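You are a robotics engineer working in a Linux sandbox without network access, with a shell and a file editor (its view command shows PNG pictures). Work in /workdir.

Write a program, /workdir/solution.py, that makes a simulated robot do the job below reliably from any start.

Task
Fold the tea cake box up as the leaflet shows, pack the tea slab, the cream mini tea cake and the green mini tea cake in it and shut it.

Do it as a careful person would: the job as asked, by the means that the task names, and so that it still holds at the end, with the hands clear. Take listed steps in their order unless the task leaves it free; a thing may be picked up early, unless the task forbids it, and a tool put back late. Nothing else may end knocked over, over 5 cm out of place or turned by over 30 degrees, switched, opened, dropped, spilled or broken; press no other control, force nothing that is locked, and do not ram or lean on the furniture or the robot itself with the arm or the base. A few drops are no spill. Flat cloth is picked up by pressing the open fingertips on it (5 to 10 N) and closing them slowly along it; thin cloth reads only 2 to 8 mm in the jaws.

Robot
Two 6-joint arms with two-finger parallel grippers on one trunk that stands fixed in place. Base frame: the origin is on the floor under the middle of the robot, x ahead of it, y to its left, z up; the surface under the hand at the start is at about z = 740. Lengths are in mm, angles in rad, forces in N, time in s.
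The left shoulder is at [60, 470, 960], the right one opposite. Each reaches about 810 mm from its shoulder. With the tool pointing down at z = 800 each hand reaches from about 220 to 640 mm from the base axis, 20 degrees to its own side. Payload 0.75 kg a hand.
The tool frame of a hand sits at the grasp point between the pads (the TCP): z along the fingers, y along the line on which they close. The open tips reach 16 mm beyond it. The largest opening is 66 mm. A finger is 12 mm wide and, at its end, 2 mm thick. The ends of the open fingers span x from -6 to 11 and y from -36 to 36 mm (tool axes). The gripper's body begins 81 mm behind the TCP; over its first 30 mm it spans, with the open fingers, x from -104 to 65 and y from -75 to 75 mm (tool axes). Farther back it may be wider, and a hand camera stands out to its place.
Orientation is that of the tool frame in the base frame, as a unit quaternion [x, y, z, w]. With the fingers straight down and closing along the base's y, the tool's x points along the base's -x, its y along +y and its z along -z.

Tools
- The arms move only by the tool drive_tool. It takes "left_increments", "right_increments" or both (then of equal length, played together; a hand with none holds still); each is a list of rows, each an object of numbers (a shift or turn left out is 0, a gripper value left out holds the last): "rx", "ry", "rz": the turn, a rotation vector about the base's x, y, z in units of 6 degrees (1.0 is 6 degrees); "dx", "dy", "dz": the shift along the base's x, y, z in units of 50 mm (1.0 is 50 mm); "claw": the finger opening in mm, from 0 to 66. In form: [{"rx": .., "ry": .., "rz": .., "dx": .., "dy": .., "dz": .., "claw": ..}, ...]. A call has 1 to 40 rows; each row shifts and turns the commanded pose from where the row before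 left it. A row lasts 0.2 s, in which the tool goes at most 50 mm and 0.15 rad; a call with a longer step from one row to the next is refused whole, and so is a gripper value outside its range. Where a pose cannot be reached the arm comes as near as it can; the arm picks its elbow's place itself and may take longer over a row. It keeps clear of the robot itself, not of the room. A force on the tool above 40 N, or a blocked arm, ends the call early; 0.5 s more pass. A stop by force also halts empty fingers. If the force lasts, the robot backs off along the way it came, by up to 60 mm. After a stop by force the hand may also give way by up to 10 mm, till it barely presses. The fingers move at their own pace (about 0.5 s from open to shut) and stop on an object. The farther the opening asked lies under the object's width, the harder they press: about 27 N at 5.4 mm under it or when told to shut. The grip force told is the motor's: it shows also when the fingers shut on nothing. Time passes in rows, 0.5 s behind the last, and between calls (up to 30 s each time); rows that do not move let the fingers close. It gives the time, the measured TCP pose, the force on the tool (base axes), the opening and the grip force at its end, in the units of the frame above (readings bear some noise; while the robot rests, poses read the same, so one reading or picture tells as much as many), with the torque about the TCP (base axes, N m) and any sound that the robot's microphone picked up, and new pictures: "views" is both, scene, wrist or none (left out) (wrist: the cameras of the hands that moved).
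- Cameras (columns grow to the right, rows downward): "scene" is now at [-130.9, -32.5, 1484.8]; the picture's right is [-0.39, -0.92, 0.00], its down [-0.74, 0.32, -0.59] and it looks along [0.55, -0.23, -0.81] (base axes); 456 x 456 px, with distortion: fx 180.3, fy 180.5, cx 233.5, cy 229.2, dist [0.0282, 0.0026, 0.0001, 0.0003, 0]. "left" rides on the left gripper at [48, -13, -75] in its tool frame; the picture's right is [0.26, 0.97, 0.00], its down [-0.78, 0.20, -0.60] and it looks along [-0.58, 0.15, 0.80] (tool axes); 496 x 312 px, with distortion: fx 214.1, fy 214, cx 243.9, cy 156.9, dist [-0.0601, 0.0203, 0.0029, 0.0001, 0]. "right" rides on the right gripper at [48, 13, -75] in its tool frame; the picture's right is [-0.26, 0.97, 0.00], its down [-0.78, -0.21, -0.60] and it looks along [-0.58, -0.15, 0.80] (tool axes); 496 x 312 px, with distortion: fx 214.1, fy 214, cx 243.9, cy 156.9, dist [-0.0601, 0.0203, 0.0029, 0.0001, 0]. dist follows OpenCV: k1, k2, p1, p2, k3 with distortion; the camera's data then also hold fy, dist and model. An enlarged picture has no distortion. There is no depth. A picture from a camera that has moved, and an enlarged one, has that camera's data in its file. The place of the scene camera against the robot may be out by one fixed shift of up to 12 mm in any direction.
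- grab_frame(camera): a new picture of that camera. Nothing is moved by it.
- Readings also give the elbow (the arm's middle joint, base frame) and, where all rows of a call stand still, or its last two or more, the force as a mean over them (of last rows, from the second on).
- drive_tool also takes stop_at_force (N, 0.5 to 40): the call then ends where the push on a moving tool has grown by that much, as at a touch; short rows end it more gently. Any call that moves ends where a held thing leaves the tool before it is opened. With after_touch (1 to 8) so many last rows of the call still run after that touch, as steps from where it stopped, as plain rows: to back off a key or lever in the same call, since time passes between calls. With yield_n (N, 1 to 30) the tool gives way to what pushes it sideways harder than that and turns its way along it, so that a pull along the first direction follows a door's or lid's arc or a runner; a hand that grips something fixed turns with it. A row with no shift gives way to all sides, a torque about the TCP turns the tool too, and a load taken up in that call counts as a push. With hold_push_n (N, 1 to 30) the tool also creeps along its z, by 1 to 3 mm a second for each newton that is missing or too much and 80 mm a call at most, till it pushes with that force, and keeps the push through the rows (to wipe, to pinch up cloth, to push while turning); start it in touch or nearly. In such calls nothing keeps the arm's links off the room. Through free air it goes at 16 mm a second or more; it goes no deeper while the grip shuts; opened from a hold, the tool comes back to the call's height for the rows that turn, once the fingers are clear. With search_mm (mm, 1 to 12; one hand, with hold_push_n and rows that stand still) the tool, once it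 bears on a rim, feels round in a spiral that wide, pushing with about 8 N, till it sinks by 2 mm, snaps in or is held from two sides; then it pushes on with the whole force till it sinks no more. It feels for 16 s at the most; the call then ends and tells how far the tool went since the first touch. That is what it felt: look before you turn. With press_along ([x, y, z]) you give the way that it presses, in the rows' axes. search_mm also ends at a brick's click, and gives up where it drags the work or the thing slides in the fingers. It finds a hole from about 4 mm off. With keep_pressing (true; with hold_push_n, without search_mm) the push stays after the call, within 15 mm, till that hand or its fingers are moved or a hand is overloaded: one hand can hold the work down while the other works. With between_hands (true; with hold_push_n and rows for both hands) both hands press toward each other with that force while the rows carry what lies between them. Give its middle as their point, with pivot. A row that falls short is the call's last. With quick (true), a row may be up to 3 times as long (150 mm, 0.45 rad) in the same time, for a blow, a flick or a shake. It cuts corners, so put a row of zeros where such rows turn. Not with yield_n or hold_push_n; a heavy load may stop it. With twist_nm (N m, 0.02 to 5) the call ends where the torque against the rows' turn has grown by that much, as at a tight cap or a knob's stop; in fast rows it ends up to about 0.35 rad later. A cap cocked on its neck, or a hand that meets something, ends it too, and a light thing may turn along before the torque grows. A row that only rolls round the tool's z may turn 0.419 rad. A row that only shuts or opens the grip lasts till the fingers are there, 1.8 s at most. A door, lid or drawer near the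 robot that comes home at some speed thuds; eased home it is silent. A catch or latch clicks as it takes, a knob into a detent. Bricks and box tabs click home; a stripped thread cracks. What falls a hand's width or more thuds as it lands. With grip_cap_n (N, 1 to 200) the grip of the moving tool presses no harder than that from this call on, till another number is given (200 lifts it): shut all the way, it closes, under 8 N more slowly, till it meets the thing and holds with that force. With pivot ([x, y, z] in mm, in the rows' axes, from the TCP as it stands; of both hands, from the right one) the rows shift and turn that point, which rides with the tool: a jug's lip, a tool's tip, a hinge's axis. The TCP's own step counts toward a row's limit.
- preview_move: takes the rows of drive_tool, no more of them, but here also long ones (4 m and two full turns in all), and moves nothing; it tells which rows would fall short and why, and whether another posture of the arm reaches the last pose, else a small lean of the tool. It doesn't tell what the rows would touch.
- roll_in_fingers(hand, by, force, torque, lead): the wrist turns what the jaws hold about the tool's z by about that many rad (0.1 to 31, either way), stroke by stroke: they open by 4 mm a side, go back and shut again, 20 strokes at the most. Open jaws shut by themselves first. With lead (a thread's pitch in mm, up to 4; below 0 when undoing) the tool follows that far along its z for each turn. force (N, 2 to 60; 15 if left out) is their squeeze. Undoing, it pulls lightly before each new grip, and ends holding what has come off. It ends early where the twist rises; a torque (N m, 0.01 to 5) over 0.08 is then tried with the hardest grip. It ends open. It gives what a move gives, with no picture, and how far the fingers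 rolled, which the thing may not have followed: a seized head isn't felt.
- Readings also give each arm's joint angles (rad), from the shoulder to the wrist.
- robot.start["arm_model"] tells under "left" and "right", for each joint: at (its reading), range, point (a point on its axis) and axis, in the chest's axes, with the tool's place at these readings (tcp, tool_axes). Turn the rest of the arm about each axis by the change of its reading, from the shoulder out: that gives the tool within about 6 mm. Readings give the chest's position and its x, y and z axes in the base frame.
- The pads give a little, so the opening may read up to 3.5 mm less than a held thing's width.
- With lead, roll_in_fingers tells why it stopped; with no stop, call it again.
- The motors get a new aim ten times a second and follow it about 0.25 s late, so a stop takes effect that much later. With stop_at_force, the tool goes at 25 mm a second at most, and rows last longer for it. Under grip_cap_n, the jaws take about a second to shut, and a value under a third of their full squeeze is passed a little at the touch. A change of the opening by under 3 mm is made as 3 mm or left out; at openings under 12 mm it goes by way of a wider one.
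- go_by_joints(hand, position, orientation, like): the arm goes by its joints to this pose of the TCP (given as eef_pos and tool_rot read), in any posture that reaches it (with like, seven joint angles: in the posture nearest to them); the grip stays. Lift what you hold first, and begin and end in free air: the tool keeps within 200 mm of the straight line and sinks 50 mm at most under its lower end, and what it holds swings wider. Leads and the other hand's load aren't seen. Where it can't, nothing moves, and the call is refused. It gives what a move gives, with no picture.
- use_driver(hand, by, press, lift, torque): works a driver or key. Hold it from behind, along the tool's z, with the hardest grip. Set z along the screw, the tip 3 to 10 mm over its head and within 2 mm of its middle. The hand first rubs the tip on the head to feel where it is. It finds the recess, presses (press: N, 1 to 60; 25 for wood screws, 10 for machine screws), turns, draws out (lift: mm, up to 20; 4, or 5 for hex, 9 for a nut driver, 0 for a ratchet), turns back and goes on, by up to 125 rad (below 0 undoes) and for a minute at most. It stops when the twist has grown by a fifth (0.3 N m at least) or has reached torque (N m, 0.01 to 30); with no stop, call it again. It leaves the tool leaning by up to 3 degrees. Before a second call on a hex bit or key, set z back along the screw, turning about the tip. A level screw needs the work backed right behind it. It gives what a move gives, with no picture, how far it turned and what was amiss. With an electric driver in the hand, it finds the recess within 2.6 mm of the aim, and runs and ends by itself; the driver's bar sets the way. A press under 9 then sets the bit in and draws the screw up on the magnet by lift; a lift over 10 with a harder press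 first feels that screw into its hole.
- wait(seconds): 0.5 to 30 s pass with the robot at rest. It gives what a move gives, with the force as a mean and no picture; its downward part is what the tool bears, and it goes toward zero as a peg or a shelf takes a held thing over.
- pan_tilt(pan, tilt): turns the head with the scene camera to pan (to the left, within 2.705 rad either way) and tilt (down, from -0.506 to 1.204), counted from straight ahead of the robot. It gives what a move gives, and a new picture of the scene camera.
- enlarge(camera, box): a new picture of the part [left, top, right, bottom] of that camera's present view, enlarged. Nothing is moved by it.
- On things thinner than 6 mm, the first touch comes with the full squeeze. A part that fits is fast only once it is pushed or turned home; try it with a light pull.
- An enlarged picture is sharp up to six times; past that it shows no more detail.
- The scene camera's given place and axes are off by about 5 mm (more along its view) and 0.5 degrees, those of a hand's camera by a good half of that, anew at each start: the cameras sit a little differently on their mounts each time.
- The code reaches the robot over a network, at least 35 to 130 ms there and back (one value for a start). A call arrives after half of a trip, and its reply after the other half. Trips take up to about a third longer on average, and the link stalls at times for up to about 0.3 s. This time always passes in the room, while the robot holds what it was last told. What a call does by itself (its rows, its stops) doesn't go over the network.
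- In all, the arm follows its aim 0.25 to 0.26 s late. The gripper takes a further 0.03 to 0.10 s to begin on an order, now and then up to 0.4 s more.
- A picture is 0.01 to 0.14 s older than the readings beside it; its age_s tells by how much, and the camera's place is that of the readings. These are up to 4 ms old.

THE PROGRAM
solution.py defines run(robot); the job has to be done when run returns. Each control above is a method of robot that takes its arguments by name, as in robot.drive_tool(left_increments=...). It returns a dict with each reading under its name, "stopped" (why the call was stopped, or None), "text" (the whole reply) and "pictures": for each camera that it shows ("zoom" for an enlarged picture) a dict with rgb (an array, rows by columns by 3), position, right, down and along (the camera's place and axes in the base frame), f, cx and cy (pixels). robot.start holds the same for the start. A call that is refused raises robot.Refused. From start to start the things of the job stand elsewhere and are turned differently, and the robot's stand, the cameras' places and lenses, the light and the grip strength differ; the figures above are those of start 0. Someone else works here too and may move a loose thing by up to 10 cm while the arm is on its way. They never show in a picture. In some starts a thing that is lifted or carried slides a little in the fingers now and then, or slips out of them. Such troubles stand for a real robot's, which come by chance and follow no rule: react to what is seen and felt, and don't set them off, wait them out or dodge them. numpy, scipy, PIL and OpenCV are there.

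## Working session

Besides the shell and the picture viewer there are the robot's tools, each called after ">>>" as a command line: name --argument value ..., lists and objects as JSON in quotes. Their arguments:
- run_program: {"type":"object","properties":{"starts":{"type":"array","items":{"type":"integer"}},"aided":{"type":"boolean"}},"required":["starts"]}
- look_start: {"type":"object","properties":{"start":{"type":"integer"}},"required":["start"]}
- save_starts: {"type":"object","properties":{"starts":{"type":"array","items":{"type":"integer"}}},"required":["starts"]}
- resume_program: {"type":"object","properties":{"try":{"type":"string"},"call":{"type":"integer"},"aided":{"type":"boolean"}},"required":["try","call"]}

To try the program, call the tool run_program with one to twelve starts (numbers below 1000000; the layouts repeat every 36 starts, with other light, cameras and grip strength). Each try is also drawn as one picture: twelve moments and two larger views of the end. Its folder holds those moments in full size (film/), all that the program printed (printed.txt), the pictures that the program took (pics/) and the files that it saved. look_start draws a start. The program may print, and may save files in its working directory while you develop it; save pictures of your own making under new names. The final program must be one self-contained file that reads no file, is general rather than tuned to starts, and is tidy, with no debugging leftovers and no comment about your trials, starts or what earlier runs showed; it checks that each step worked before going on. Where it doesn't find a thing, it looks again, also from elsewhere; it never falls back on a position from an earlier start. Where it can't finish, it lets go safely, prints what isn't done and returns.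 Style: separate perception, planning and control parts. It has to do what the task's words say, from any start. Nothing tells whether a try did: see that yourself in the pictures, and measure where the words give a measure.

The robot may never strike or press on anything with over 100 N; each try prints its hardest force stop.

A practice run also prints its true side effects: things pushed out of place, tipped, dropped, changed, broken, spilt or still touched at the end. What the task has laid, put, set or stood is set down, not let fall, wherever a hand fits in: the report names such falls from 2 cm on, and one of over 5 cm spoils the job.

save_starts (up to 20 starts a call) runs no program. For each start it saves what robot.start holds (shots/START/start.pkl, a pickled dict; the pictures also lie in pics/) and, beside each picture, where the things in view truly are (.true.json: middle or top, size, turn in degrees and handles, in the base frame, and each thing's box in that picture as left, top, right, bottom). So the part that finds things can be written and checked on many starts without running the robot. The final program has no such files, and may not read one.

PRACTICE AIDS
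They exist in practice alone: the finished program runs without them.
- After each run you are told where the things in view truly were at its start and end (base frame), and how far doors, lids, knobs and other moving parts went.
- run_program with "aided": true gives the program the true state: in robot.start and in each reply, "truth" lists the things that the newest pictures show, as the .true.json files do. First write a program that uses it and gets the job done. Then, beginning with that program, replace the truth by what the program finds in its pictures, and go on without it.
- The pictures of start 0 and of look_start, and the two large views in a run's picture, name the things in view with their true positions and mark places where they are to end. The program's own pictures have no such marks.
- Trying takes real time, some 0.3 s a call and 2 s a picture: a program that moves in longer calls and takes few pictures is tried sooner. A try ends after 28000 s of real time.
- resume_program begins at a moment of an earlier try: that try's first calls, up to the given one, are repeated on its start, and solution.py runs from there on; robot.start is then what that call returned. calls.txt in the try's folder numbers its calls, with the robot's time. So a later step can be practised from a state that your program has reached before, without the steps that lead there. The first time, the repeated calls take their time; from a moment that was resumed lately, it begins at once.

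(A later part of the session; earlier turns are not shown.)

```bash
cd /workdir && wc -l src/*.py && cat src/a_geometry.py
```

```text
  293 src/a_geometry.py
  420 src/b_perception.py
  248 src/c_planning.py
  195 src/d_control.py
  476 src/d_moves.py
  289 src/e_job.py
 1921 total
"""Fold the tea cake box, pack the tea slab and the two mini tea cakes in it, and shut it.

Lengths are in mm and forces in N. Joint angles are in rad; bearings, leans and folds are in degrees.
The file has five parts: geometry, perception, planning, control, and the job itself.
"""
import contextlib
import copy
import itertools
import re
from collections import namedtuple

import cv2
import numpy as np
from scipy.ndimage import map_coordinates
from scipy.spatial.transform import Rotation

# ---------------------------------------------------------------------------------------------------------------------
# Geometry: the arms, the box and the tea
# ---------------------------------------------------------------------------------------------------------------------

X, Y, Z = np.eye(3)
NONE = np.zeros(3)
TABLE = 740.0
CARD = 2.8
SIDES = {'left': 1, 'right': -1}
ENDS = {'far': 1, 'near': -1}
TIP, HEEL, PADS = np.array([(3, 0, 16), (-1.5, 0, 16), (3, 0, 14)])  # points of the fingers' end, in the tool frame


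class Trouble(Exception):
    """A step did not go as planned."""


def vec(*values):
    return np.array(values, float)


def unit(v):
    return np.asarray(v, float) / (np.linalg.norm(v, axis=-1, keepdims=True) + 1e-9)


def sind(degrees):
    return np.sin(np.radians(degrees))


def cosd(degrees):
    return np.cos(np.radians(degrees))


def wrapped(degrees, period=360):
    return (degrees + period / 2) % period - period / 2


def turn(axis, angle):
    """Rotation matrix for `angle` (rad) about a unit axis."""
    return from_rotvec(np.multiply(axis, angle))


def turnd(axis, degrees):
    return turn(axis, np.radians(degrees))


def rotvec(matrix):
    return Rotation.from_matrix(matrix).as_rotvec()


def from_rotvec(vector):
    return cv2.Rodrigues(np.array(vector, float))[0]


def attitude(facing, heading=0.0, lean=0.0):
    """Tool axes with the hand's camera block toward the bearing `facing` and the fingers
    leaning by `lean` from straight down toward the bearing `heading`."""
    return turnd(vec(sind(heading), -cosd(heading), 0), lean) @ turnd(Z, facing) @ np.diag([-1.0, 1.0, -1.0])


class Arm:
    """Kinematics of one six-joint arm.

    `errors` are six joint offsets, then a shift and a turn of the whole arm about its shoulder:
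    what lies between the pose that the motors tell and the pose that the hand truly has.
    """

    LIMITS = np.array([[-3.054, 3.054], [-1.815, 1.221], [0.035, 3.106],
                       [-3.054, 3.054], [-1.832, 2.199], [-3.054, 3.054]])
    UPPER, CROOK, FORE, HAND = 300.0, 59.55, 300.0, 199.7
    EXACT = np.zeros(12)

    def __init__(self, side):
        self.side = side
        self.shoulder = vec(60, 470 * side, 960)
        elbow = self.shoulder + vec(self.CROOK, 0, self.UPPER)
        wrist = elbow + self.FORE * Z
        self.points = np.array([self.shoulder, self.shoulder, elbow, wrist, wrist, wrist])
        self.axes = np.array([-side * Z, Y, Y, -side * Z, Y, -side * Z])
        self.tcp = wrist + self.HAND * Z

    def chain(self, q):
        """TCP position, tool axes, and each joint's point and axis."""
        rot, shift, points, axes = np.eye(3), NONE, [], []
        for point, axis, angle in zip(self.points, self.axes, q):
            points.append(rot @ point + shift)
            axes.append(rot @ axis)
            step = turn(axis, angle)
            rot, shift = rot @ step, shift + rot @ (point - step @ point)
        return rot @ self.tcp + shift, rot, np.array(points), np.array(axes)

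    def forward(self, q, errors=EXACT):
        position, rot = self.chain(q + errors[:6])[:2]
        tilt = from_rotvec(errors[9:12])
        return self.shoulder + errors[6:9] + tilt @ (position - self.shoulder), tilt @ rot

    def inverse(self, position, rot, near=None, errors=EXACT):
        """Joint angles for a pose, and the room (rad) that is left to the nearest joint limit."""
        tilt = from_rotvec(errors[9:12])
        rot = tilt.T @ rot
        wrist = tilt.T @ (position - self.shoulder - errors[6:9]) - rot[:, 2] * self.HAND
        upper, crook = np.hypot(self.CROOK, self.UPPER), np.arctan2(self.CROOK, self.UPPER)
        bend = np.arccos(np.clip((wrist @ wrist - upper ** 2 - self.FORE ** 2) / (2 * upper * self.FORE), -1, 1))
        waist = -self.side * np.arctan2(wrist[1], wrist[0])
        lift = (np.arctan2(np.hypot(*wrist[:2]), wrist[2]) - crook
                - np.arctan2(self.FORE * np.sin(bend), upper + self.FORE * np.cos(bend)))
        m = (turn(self.axes[0], waist) @ turn(Y, lift + bend + crook)).T @ rot
        q = vec(waist, lift, bend + crook, -self.side * np.arctan2(m[1, 2], m[0, 2]),
                np.arccos(np.clip(m[2, 2], -1, 1)), -self.side * np.arctan2(m[2, 1], -m[2, 0]))
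        flipped = wrapped(q * vec(1, 1, 1, 1, -1, 1) + np.pi * vec(0, 0, 0, 1, 0, 1), 2 * np.pi)
        if near is not None and abs(flipped - near).sum() < abs(q - near).sum():
            q = flipped
        q = q - errors[:6]
        return q, min((q - self.LIMITS[:, 0]).min(), (self.LIMITS[:, 1] - q).min(), (bend - 0.15) / 2)

    def torques(self, q, force, point):
        """Joint torques (N m) that make the tool push with `force` at `point`."""
        points, axes = self.chain(q)[2:]
        return np.cross(axes, point - points) @ force / 1000

    def sag(self, q):
        """How far the arm's weight bends the joints past their aim."""
        upper = (self.CROOK * np.cos(q[1]) + self.UPPER * np.sin(q[1])) / self.FORE
        fore = np.sin(q[1] + q[2])
        return vec(0, 21.4 * upper + 7.9 * fore, 11.8 * fore, 0, 0, 0) / 1000


def hand_blocks(side, opening):
    """The room that a hand takes up, in its tool frame: rail, camera block, wrist, small camera and fingers."""
    blocks = [(-20, 30, -75, 75, -104, -75), (-116, -38, -22, 22, -138, -93), (-40, 36, -36, 36, -225, -104),
              (36, 64, -13 * side - 12, -13 * side + 12, -94, -70)]
    half = opening / 2
    for x0, x1, inner, outer, z0, z1 in ((-4, 9, 0, 6, 6, 16), (-10, 13, 1, 12, -8, 6), (-18, 17, 3, 20, -30, -8),
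                                         (-27, 24, 5, 27, -75, -30)):
        blocks += [(x0, x1, half + inner, half + outer, z0, z1), (x0, x1, -half - outer, -half - inner, z0, z1)]
    return np.reshape(blocks, (-1, 3, 2))


def hand_gap(blocks, position, rot, points):
    """Least distance from a hand with its TCP at this pose to the points; below zero where they are inside it."""
    local = ((points - position) @ rot)[:, None]
    over = np.maximum(blocks[..., 0] - local, local - blocks[..., 1])
    return (np.linalg.norm(np.maximum(over, 0), axis=2) + np.minimum(over.max(2), 0)).min(initial=1e3)


def both_halves(half):
    return half + [(-x, y) for x, y in half[::-1]]


def blank_panels():
    """The flat blank: each panel's parent, a point on its crease, the way it extends, and its outline.
    The origin is the middle of the floor; the front wall lies toward +y and the lid toward -y."""
    panels = {
        'floor': (None, (0, 0), (0, 1), both_halves([(96.5, -66.5), (96.5, 66.5)])),
        'front wall': ('floor', (0, 66.5), (0, 1), both_halves([(97.7, 66.5), (97.7, 117.5)])),
        'wall top': ('front wall', (0, 117.5), (0, 1), both_halves([(94.3, 117.5), (94.3, 123.5)])),
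        'inner wall': ('wall top', (0, 123.5), (0, 1),
                       both_halves([(94.3, 123.5), (91.3, 172), (71, 172), (69.5, 175), (37.5, 175), (36, 172)])),
        'back wall': ('floor', (0, -66.5), (0, -1), both_halves([(97.2, -117), (97.2, -66.5)])),
        'lid': ('back wall', (0, -117), (0, -1), both_halves([(92.7, -240), (92.7, -117)])),
        'flap': ('lid', (0, -240), (0, -1), both_halves([(75.5, -281), (87.5, -240)]))}
    for end, sign in ENDS.items():
        for name, parent, (x, y), (u, v), outline in (
                ('side', 'floor', (96.5, 0), (1, 0), [(96.5, -64), (147, -64), (147, 64), (96.5, 64)]),
                ('front ear', end + ' side', (0, 63), (0, 1),
                 [(100.5, 63), (145.3, 63), (145.3, 104.5), (135.5, 124), (100.5, 124)]),
                ('back ear', end + ' side', (0, -63), (0, -1),
                 [(100.5, -120.5), (135.5, -120.5), (145.3, -101), (145.3, -63), (100.5, -63)]),
                ('wing', 'lid', (92.7, 0), (1, 0),
                 [(92.7, -233), (134.5, -216.5), (134.5, -169), (126, -153.5), (117, -140.5), (109.5, -131.5),
                  (100.3, -125.5), (92.7, -123.5)])):
            outline = [(sign * a, b) for a, b in outline][::sign]
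            panels[f'{end} {name}'] = parent, (sign * x, y), (sign * u, v), outline
    return panels


PANELS = blank_panels()
NAMES = list(PANELS)
SLOTS = [[(x, 58.2), (x, 63), (x + 37, 63), (x + 37, 58.2)] for x in (-72, 35)]
SHEET_MIDDLE = vec(160, 300)


def blank_sheet():
    """The flat blank drawn at two pixels a mm, each panel in the shade of its number."""
    sheet = np.full((1000, 640), -1, np.int16)
    for number, outline in [*enumerate(panel[3] for panel in PANELS.values()), *((-1, slot) for slot in SLOTS)]:
        cv2.fillPoly(sheet, [np.int32((outline + SHEET_MIDDLE) * 2)], number)
    return sheet


class Box:
    """The tea cake box: where it stands on the table (x, y, yaw) and how far each crease is folded."""

    SHEET = blank_sheet()

    def __init__(self, pose, folds):
        self.pose, self.folds = vec(*pose), dict(zip(NAMES, folds))
        self.centre, self.rot = vec(*pose[:2], TABLE), turnd(Z, pose[2])
        frames = {None: (self.rot, self.centre)}
        for name, (parent, crease, way, _) in PANELS.items():
            rot, shift = frames[parent]
            fold, pivot = turnd(vec(way[1], -way[0], 0), self.folds[name]), vec(*crease, CARD / 2)
            frames[name] = rot @ fold, shift + rot @ (pivot - fold @ pivot)
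        self.rots, self.shifts = (np.array([frames[name][k] for name in NAMES]) for k in (0, 1))

    def at(self, *point):
        return self.centre + self.rot @ vec(*point)

    def along(self, *way):
        return self.rot @ vec(*way)

    def local(self, point):
        return (point - self.centre) @ self.rot

    def turned(self, panels, ways):
        return np.einsum('nij,nj->ni', self.rots[panels], ways)

    def placed(self, panels, points):
        """Where points of the flat blank, each on the panel of the given number, are now."""
        return self.turned(panels, points) + self.shifts[panels]

    def depth(self, origin, rays):
        """How far along each ray the card lies, or infinity."""
        depth = np.full(rays.shape[:-1], np.inf)
        for number, (rot, shift) in enumerate(zip(self.rots, self.shifts)):
            start, ways = (origin - shift) @ rot, rays @ rot + 1e-9
            for face in (0, CARD / 2, CARD):
                far = (face - start[2]) / ways[..., 2]
                cell = np.clip((start[:2] + far[..., None] * ways[..., :2] + SHEET_MIDDLE) * 2 + 0.5, 0, (639, 999))
                hit = (self.SHEET[cell[..., 1].astype(int), cell[..., 0].astype(int)] == number) & (far > 0)
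                depth = np.where(hit, np.minimum(depth, far), depth)
        return depth


def dotted(outline, spacing):
    """Points at even steps along a closed outline, and the outline's direction at each."""
    points, ways = [], []
    for a, b in zip(np.array(outline, float), np.roll(outline, -1, 0)):
        count = int(np.linalg.norm(b - a) / spacing + 0.3)
        points += [a + (b - a) * (k + 0.5) / count for k in range(count)]
        ways += [unit(b - a)] * count
    return np.array(points), np.array(ways)


def blank_edges():
    """Points on all edges of the blank: panel number, place, direction, and whether the edge is a cut one."""
    outlines = [*enumerate(panel[3] for panel in PANELS.values()), *((0, slot) for slot in SLOTS)]
    dots = [(number, *dotted(outline, 4)) for number, outline in outlines]
    panels = np.concatenate([[number] * len(points) for number, points, _ in dots])
    points, ways = (np.vstack([dot[k] for dot in dots]) for k in (1, 2))
    beyond = np.int32((points + 1.2 * ways[:, ::-1] * (1, -1) + SHEET_MIDDLE) * 2 + 0.5)
    cut = Box.SHEET[beyond[:, 1], beyond[:, 0]] < 0
    return panels, np.c_[points, [CARD / 2] * len(points)], np.c_[ways, [0] * len(ways)], cut


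EDGE_PANELS, EDGE_POINTS, EDGE_WAYS, EDGE_CUT = blank_edges()


class Tea:
    """A piece of tea, with its pose (x, y, yaw, height of its underside) and the level that it was put down on."""

    HEIGHT = 20.5

    def __init__(self, name):
        self.name, self.round, self.pose, self.level = name, 'cake' in name, None, TABLE
        self.width = 56 if self.round else 46
        outline = np.array([(28 * cosd(a), 28 * sind(a)) for a in range(0, 360, 15)] if self.round
                           else [(49.7, -22.7), (49.7, 22.7), (-49.7, 22.7), (-49.7, -22.7)])
        profile = ((0.94, 0), (1, 2.5), (1, 16.5), (0.87, 21)) if self.round else ((1, 0.3), (1, 19.5))
        self.corners = np.array([(x, y, z) for scale, z in profile for x, y in outline * scale])
        self.rim = np.array([(x, y, self.HEIGHT) for x, y in dotted(outline, 7)[0]])

    @staticmethod
    def placed(pose, points):
        return points @ turnd(Z, pose[2]).T + vec(pose[0], pose[1], pose[3])
```

```bash
cd /workdir && cat src/b_perception.py
```

```text
# ---------------------------------------------------------------------------------------------------------------------
# Perception
# ---------------------------------------------------------------------------------------------------------------------

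class Camera:
    """Where a picture was taken from, and through what lens."""

    def __init__(self, picture):
        self.size = vec(*picture['rgb'].shape[1::-1])
        self.position = vec(*picture['position'])
        self.axes = Rotation.from_matrix(np.transpose([picture[key] for key in ('right', 'down', 'along')])).as_matrix()
        self.focal = vec(picture['f'], picture.get('fy') or picture['f'])
        self.middle = vec(picture['cx'], picture['cy'])
        self.dist = np.zeros(5) if picture.get('dist') is None else vec(*picture['dist'])

    def carried(self, old, new):
        """The camera after the frame that it rides on has gone from the pose `old` to `new`."""
        other, rot = copy.copy(self), new[1] @ old[1].T
        other.position, other.axes = new[0] + rot @ (self.position - old[0]), rot @ self.axes
        return other

    def nudged(self, errors, pivot):
        return self.carried((pivot, np.eye(3)), (pivot + errors[:3], from_rotvec(errors[3:])))

    def project(self, points):
        local = (points - self.position) @ self.axes
        x, y = np.moveaxis(local[..., :2] / np.maximum(local[..., 2:], 5), -1, 0)
        k1, k2, p1, p2, k3 = self.dist
        r2 = np.minimum(x * x + y * y, 3)
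        scale = 1 + r2 * (k1 + r2 * (k2 + r2 * k3))
        bent = np.stack([x * scale + 2 * p1 * x * y + p2 * (r2 + 2 * x * x),
                         y * scale + 2 * p2 * x * y + p1 * (r2 + 2 * y * y)], -1)
        return np.clip(bent * self.focal + self.middle, -1e4, 1e4)

    def rays(self, pixels):
        bent = (pixels - self.middle) / self.focal
        flat = cv2.undistortPoints(bent.reshape(-1, 1, 2), np.eye(3), self.dist).reshape(bent.shape)
        return unit(np.concatenate([flat, np.ones_like(flat[..., :1])], -1)) @ self.axes.T


def sample(image, pixels, outside=0.0):
    return map_coordinates(image, [pixels[..., 1], pixels[..., 0]], order=1, cval=outside)


def square(size):
    return np.ones((size, size), np.uint8)


class Picture:
    """A picture taken apart into hues that shadows leave alone, the dashed cut edges of the card,
    and the places that the black robot hides."""

    def __init__(self, picture):
        self.camera = Camera(picture)
        red, green, blue = cv2.split(cv2.GaussianBlur(np.float32(picture['rgb']), (0, 0), 0.6))
        self.light = red + green + blue
        self.warm = (red - blue) / (red + blue + 40)
        self.green = (2 * green - red - blue) / (2 * green + red + blue + 80)
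        shade = np.log(self.light + 90)
        self.dashes = cv2.GaussianBlur(abs(shade - cv2.medianBlur(shade, 5)), (0, 0), 1.2)
        black = (self.light < 0.42 * np.percentile(self.light, 90)) & (self.warm < 0.16)
        self.hidden = np.float32(cv2.dilate(cv2.morphologyEx(np.uint8(black), cv2.MORPH_OPEN, square(7)), square(7)))

    def shows(self, pixels):
        return sample(self.hidden, pixels, 1.0) < 0.5

    def drop(self, field, pixels, normals):
        return sample(field, pixels - normals) - sample(field, pixels + normals)


class BoxOutline:
    """The edges of the box that a camera can make out: its silhouette, and cut edges that face the camera."""

    def __init__(self, camera, box, panel=None):
        chosen = np.ones_like(EDGE_CUT) if panel is None else EDGE_PANELS == NAMES.index(panel)
        panels, points, ways = EDGE_PANELS[chosen], EDGE_POINTS[chosen], EDGE_WAYS[chosen]
        outward = np.cross(ways, Z)
        places = box.placed(panels, points)
        pixels = camera.project(places)
        along, out, up = (camera.project(box.placed(panels, points + way)) - pixels
                          for way in (ways, outward, Z * CARD / 2))
        normals = unit(along)[:, ::-1] * (1, -1)
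        normals *= np.sign((out * normals).sum(1))[:, None]
        bulge = (up * normals).sum(1)
        brink = pixels + abs(bulge)[:, None] * normals
        inside, free, beyond = np.isinf(box.depth(camera.position, camera.rays(brink + vec(-1.5, 2, 4.5)[:, None, None] * normals)))
        views = places - camera.position
        nearest = box.depth(camera.position, unit(views))
        facing = -(box.turned(panels, outward) * unit(views)).sum(1)
        silhouette = free & beyond & ~inside & (nearest > np.linalg.norm(views, axis=1) - 30)
        rim = (EDGE_CUT[chosen] & ~free & (facing > 0.5) & (abs(bulge) > 0.7) & (places[:, 2] > TABLE + 8)
               & (nearest > np.linalg.norm(views, axis=1) - 4))
        keep = (silhouette | rim) & (np.linalg.norm(along, axis=1) > 0.2)
        points = points + (silhouette * np.sign(bulge))[:, None] * Z * CARD / 2
        self.panels, self.points, self.normals, self.rim = panels[keep], points[keep], normals[keep], rim[keep]

    def pixels(self, camera, box):
        return camera.project(box.placed(self.panels, self.points))

    def strength(self, picture, probes):
        """How much the picture looks like this edge at each probe; 1 is a clear edge."""
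        drop = picture.drop(picture.warm, probes, self.normals[:, None]) / 0.14
        return np.where(self.rim[:, None], sample(picture.dashes, probes) / 0.12, np.maximum(drop, -0.6 * drop))

    def support(self, picture, camera, box, reach):
        """Grows with each point that has an edge within `reach` pixels, and falls with each that has none."""
        pixels = self.pixels(camera, box)
        probes = pixels[:, None] + np.arange(-reach, reach + 0.1)[:, None] * self.normals[:, None]
        return (np.clip(self.strength(picture, probes).max(1), 0, 1) - 0.4) @ picture.shows(pixels)


class TeaOutline:
    """The silhouette of a piece of tea."""

    def __init__(self, tea, camera, pose):
        flat = camera.project(tea.placed(pose, tea.corners))
        hull = cv2.convexHull(np.float32(flat), returnPoints=False).ravel()
        self.points, ways = dotted(tea.corners[hull], 4)
        along = camera.project(tea.placed(pose, self.points + ways)) - self.pixels(camera, pose)
        self.normals = unit(along)[:, ::-1] * (1, -1)

    def pixels(self, camera, pose):
        return camera.project(Tea.placed(pose, self.points))

    def strength(self, picture, probes):
        drops = [picture.drop(hue, probes, 1.5 * self.normals[:, None]) for hue in (picture.warm, picture.green)]
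        return np.hypot(*drops) / 0.08


class Fit:
    """Draws a model's outline onto the edges in a picture, starting from a Gaussian guess at the model's values.

    `scene(values)` gives a camera and a thing, and `outline(camera, thing)` the edges that should show.
    """

    def __init__(self, picture, scene, outline, mean, covariance, reaches, free=None, start=None):
        root, count = np.linalg.cholesky(covariance), len(mean)
        nudges = np.diag(np.sqrt(np.diag(covariance)) / 100)
        away = np.zeros(count) if start is None else start
        for reach in reaches:
            values = mean + root @ away
            edges = outline(*scene(values))
            pixels = edges.pixels(*scene(values))
            slopes = np.zeros((len(pixels), count))
            for k in range(count) if free is None else free:
                slopes[:, k] = ((edges.pixels(*scene(values + nudges[k])) - pixels) * edges.normals).sum(1) / nudges[k, k]
            slopes = slopes @ root
            offsets, found = self.search(picture, edges, pixels, reach)
            change = np.zeros(count)
            for _ in range(5):
                misses = offsets - slopes @ change
                weights = found / (1 + (misses / max(reach / 4, 0.7)) ** 2) / max(reach / 2, 1.5) ** 2
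                sureness = slopes.T @ (slopes * weights[:, None]) + np.eye(count)
                change = np.linalg.solve(sureness, slopes.T @ (offsets * weights) - away)
            away = away + change
        self.values, self.covariance = mean + root @ away, root @ np.linalg.inv(sureness) @ root.T
        self.hits = (found & (abs(misses) < 1.5)).sum()
        self.share = self.hits / max(picture.shows(pixels).sum(), 1)
        self.merit = self.hits * (1 + self.share) - away @ away / 2

    @staticmethod
    def search(picture, edges, pixels, reach):
        """How far along its normal the best edge lies from each point, and whether there is one."""
        steps = np.arange(-reach, reach + 0.1, 0.5)
        probes = pixels[:, None] + steps[:, None] * edges.normals[:, None]
        strengths = edges.strength(picture, probes) * picture.shows(probes)
        best = (np.minimum(strengths, 1) * (1 - 0.4 * abs(steps) / reach) + 0.3 * strengths).argmax(1)
        near = np.clip(best[:, None] + np.arange(-2, 3), 0, len(steps) - 1)
        weights = np.maximum(np.take_along_axis(strengths, near, 1), 1e-3) ** 4
        return (steps[near] * weights).sum(1) / weights.sum(1), weights[:, 2] > 0.35 ** 4


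class Belief:
    """What the pictures have shown so far: one Gaussian over the errors of the arms and cameras and the box's state."""

    ARM = [0.012] * 3 + [0.04] * 3 + [4] * 3 + [0.01] * 3 + [3] * 3 + [0.006] * 3
    SPREADS = {'left': ARM, 'right': ARM, 'scene': [9] * 3 + [0.01] * 3, 'shake': [0.4] * 3 + [0.002] * 3,
               'pose': [10, 10, 4], **{name: [0.01] for name in NAMES}}

    def __init__(self):
        owners = np.array([name for name, spreads in self.SPREADS.items() for _ in spreads])
        self.places = {name: np.flatnonzero(owners == name) for name in self.SPREADS}
        self.values = np.zeros(len(owners))
        self.covariance = np.diag(np.concatenate(list(self.SPREADS.values())) ** 2.0)

    def __getitem__(self, name):
        return self.values[self.places[name]]

    def guess(self, name, values, spreads=None):
        """Replace what is known of one part by a fresh guess."""
        places = self.places[name]
        self.values[places] = values
        self.covariance[places] = self.covariance[:, places] = 0
        self.covariance[places, places] = np.square(self.SPREADS[name] if spreads is None else spreads)

    def expect(self, folds, spread):
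        for panel, fold in folds.items():
            self.guess(panel, fold, spread)

    def loosen(self, name, spreads):
        self.covariance[self.places[name], self.places[name]] += np.square(spreads)

    def box(self, values=None):
        values = self.values if values is None else values
        return Box(values[self.places['pose']], values[-len(NAMES):])

    def camera(self, shot, values=None):
        """The true place of the camera that took a shot."""
        values = self.values if values is None else values
        camera, errors = shot.picture.camera, values[self.places[shot.source]]
        if shot.source == 'scene':
            camera = camera.nudged(errors, camera.position)
        else:
            told, true = shot.arm.forward(shot.q), shot.arm.forward(shot.q, errors)
            camera = camera.carried(told, true)
            camera = camera.nudged(np.r_[true[1] @ errors[12:15], true[1] @ errors[15:]], camera.position)
        aimed_at = camera.position + camera.axes[:, 2] * (camera.position[2] - TABLE)
        return camera.nudged(values[self.places['shake']], aimed_at)

    def fit(self, shot, reaches, tries=1):
        """The best of some fits of the box's outline to a shot."""
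        self.guess('shake', 0)
        loose = [name for name in NAMES if self.covariance[self.places[name], self.places[name]] > 0.01]
        free = np.concatenate([self.places[name] for name in (shot.source, 'shake', 'pose', *loose)])
        chance, fits = np.random.default_rng(0), []
        while len(fits) < tries and sum(fit.share > 0.85 for fit in fits) < 2:
            fits.append(Fit(shot.picture, lambda values: (self.camera(shot, values), self.box(values)), BoxOutline,
                            self.values, self.covariance, reaches, free,
                            chance.normal(size=len(self.values)) * 0.7 * bool(fits)))
        return max(fits, key=lambda fit: fit.merit)

    def adopt(self, fit):
        self.values, self.covariance = fit.values.copy(), (fit.covariance + fit.covariance.T) / 2
        self.guess('shake', 0)

    def scan(self, shots, panel, angles):
        """Take up the angle at which a panel's own edges match some shots best; in doubt, the one expected."""
        views = [(shot.picture, self.camera(shot), 1.5 if shot.source == 'scene' else 3) for shot in shots]
        values, merits = self.values.copy(), []
        for angle in angles:
            values[self.places[panel]] = angle
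            box = self.box(values)
            merits.append(sum(BoxOutline(camera, box, panel).support(picture, camera, box, reach)
                              for picture, camera, reach in views))
        surprise = np.minimum(abs(angles - self[panel]) / 6, 4)
        self.guess(panel, angles[np.argmax(merits - surprise)], 4)


class Shot:
    """A picture, with the camera that took it and, for a hand's camera, the joint angles of its arm."""

    def __init__(self, picture, source, arm=None, q=None):
        self.picture, self.source, self.arm, self.q = Picture(picture), source, arm, q


class TopView:
    """A shot laid out on a level plane, as a map of square cells."""

    CELL = 4
    GRID = np.stack(np.meshgrid(np.arange(120, 780, CELL), np.arange(-620, 560, CELL), indexing='ij'), -1)

    def __init__(self, shot, camera, height):
        self.camera, self.points = camera, np.dstack([self.GRID, np.full(self.GRID.shape[:2], TABLE + height)])
        pixels = camera.project(self.points)
        self.shown = shot.picture.shows(pixels)
        warm, green = sample(shot.picture.warm, pixels), sample(shot.picture.green, pixels)
        middle = self.shown & (abs(self.GRID[..., 0] - 420) < 110)
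        bare = middle & (warm <= np.percentile(warm[middle], 40))
        self.warm, self.green = warm - np.median(warm[bare]), green - np.median(green[bare])

    def looks_like(self, name):
        if name == 'tea slab':
            return self.green < -0.07
        if name == 'green cake':
            return self.green > 0.06
        low, high = (0.035, 0.17) if name == 'cream cake' else (0.12, 0.36)
        return (self.warm > low) & (self.warm < high) & (abs(self.green) < 0.07)

    def match(self, name, shape, yaws):
        """Where a shape, centred in its array, best covers what has the hue of `name`: the pose and a mark up to 1."""
        evidence = np.float32(2 * self.looks_like(name) - 1) * self.shown
        shape, best = np.float32(shape), []
        stencil = 2 * shape - cv2.dilate(shape, square(7))
        for yaw in yaws:
            spin = cv2.getRotationMatrix2D((len(shape) // 2,) * 2, float(yaw), 1)
            marks = cv2.filter2D(evidence, -1, cv2.warpAffine(stencil, spin, stencil.shape), borderType=cv2.BORDER_CONSTANT)
            marks = (marks + stencil.clip(max=0).sum()) / shape.sum()
            best.append((marks.max(), *self.GRID[np.unravel_index(marks.argmax(), marks.shape)], yaw))
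        mark, *pose = max(best)
        return vec(*pose), mark

    def patch(self, radius):
        """A square of cells about the origin."""
        steps = np.arange(-radius, radius + 1) * self.CELL
        return np.stack(np.meshgrid(steps, steps, 0, indexing='ij'), -1)[:, :, 0]

    def find_box(self, box):
        rays = unit(box.centre + self.patch(78) @ box.rot.T - self.camera.position)
        return self.match('card', np.isfinite(box.depth(self.camera.position, rays)), range(-180, 180, 4))

    def find_tea(self, tea):
        x, y, _ = np.moveaxis(self.patch(18), -1, 0)
        shape = np.hypot(x, y) < 29 if tea.round else (abs(x) < 51) & (abs(y) < 25)
        return self.match(tea.name, shape, [0] if tea.round else range(-90, 90, 6))

    def not_table(self, box, teas):
        """The cells that are neither bare table nor covered by the things of the job."""
        known = np.isfinite(box.depth(self.camera.position, unit(self.points - self.camera.position)))
        for tea in teas:
            known |= np.linalg.norm(self.GRID - tea.pose[:2], axis=-1) < (40 if tea.round else 62)
        known = cv2.dilate(np.uint8(known), square(5))
        odd = (cv2.GaussianBlur(self.warm, (0, 0), 1) > 0.03) | (~self.shown & (self.GRID[..., 0] < 320))
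        return self.GRID[cv2.morphologyEx(np.uint8(odd & (known == 0)), cv2.MORPH_OPEN, square(4)) > 0]


class Eyes:
    """Takes the pictures and keeps the belief and the poses of the tea up to date."""

    GAZES = ((0.0, 0.95), (0.25, 1.1), (-0.25, 0.85))

    def __init__(self, robot, belief):
        self.robot, self.belief = robot, belief
        self.gaze(0)

    def gaze(self, number):
        pan, tilt = self.GAZES[number]
        self.head = Camera(self.robot.pan_tilt(pan=pan, tilt=tilt)['pictures']['scene'])

    def scene(self, point, radius):
        """An enlarged shot of what lies within `radius` of a point."""
        half = self.head.focal[0] * radius / ((point - self.head.position) @ self.head.axes[:, 2])
        middle = np.clip(self.head.project(point), half + 1, self.head.size - half - 1)
        corners = [int(value) for value in (*middle - half, *middle + half)]
        return Shot(self.robot.enlarge(camera='scene', box=corners)['pictures']['zoom'], 'scene')

    def wrist(self, hand):
        return Shot(self.robot.grab_frame(camera=hand.name)['pictures'][hand.name], hand.name, hand.arm, hand.read_q)

    def survey(self, height=0.0):
        shot = self.scene(vec(380, -30, TABLE), 620)
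        return TopView(shot, self.belief.camera(shot), height)

    def search(self, name, find):
        """Look over the whole table until `find` succeeds, if need be with the head turned elsewhere."""
        for number in range(len(self.GAZES)):
            if number:
                self.gaze(number)
            found = find()
            if number:
                self.gaze(0)
            if found:
                return
        raise Trouble(f'the {name} is not to be seen')

    def find_box(self, panels=(), close_ups=()):
        def find():
            self.belief.guess('pose', self.survey().find_box(self.belief.box())[0])
            return self.track_box(panels, close_ups, tries=4)
        self.search('box', find)

    def track_box(self, panels=(), close_ups=(), tries=1):
        """Fit the box near where it is believed to be, and measure the folds of `panels` afresh.
        From one side alone a standing panel can look like a flat one; close-ups tell them apart."""
        belief = copy.deepcopy(self.belief)
        belief.loosen('pose', (4, 4, 1.5))
        shut = belief['back wall'] > 60
        shot = self.scene(belief.box().at(0, 0 if shut else -50, 20), 150 if shut else 265)
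        fit = belief.fit(shot, (14, 8, 5, 3, 2), tries)
        if panels:
            belief.values = fit.values
            for panel in panels:
                belief.scan([shot, *close_ups], panel, np.arange(-60 if 'ear' in panel else -9, 125, 3))
            fit = belief.fit(shot, (5, 3, 2))
        if fit.share < 0.6 or fit.hits < 60:
            return False
        self.belief.adopt(fit)
        return True

    def sight_box(self, hand, tries=1):
        """Learn from a hand's own camera where that hand truly is against the box."""
        fit = self.belief.fit(self.wrist(hand), (20, 14, 8, 5, 3, 2) if tries > 1 else (8, 5, 3, 2), tries)
        if fit.share < 0.65 or fit.hits < 40:
            return False
        self.belief.adopt(fit)
        return True

    def find_tea(self, *teas):
        missing = list(teas)

        def find():
            view = self.survey(14)
            for tea in list(missing):
                pose, mark = view.find_tea(tea)
                if mark > 0 and self.spot_tea(tea, pose, TABLE):
                    missing.remove(tea)
            return not missing
        self.search(' or the '.join(tea.name for tea in teas), find)

    def refind_tea(self, *teas):
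        """Make sure that pieces of tea still lie where they did, and search for those that do not."""
        lost = [tea for tea in teas if not self.spot_tea(tea, tea.pose[:3], tea.level)]
        if lost:
            self.find_tea(*lost)

    def spot_tea(self, tea, pose, level):
        tea.pose = vec(*pose, level)
        return self.track_tea(tea, self.scene(vec(*pose[:2], level), 130))

    def track_tea(self, tea, shot, spreads=(5, 5, 5, 1)):
        """Fit a piece of tea near where it is believed to be."""
        camera, chance = self.belief.camera(shot), np.random.default_rng(0)
        fit = max((Fit(shot.picture, lambda pose: (camera, pose), lambda *scene: TeaOutline(tea, *scene), tea.pose,
                       np.diag(np.square(spreads)), (16, 10, 6, 3, 2), start=chance.normal(size=4) * bool(k))
                   for k in range(10)), key=lambda fit: fit.merit)
        if fit.share < 0.6 or fit.hits < 12:
            return False
        tea.pose = fit.values
        return True
```

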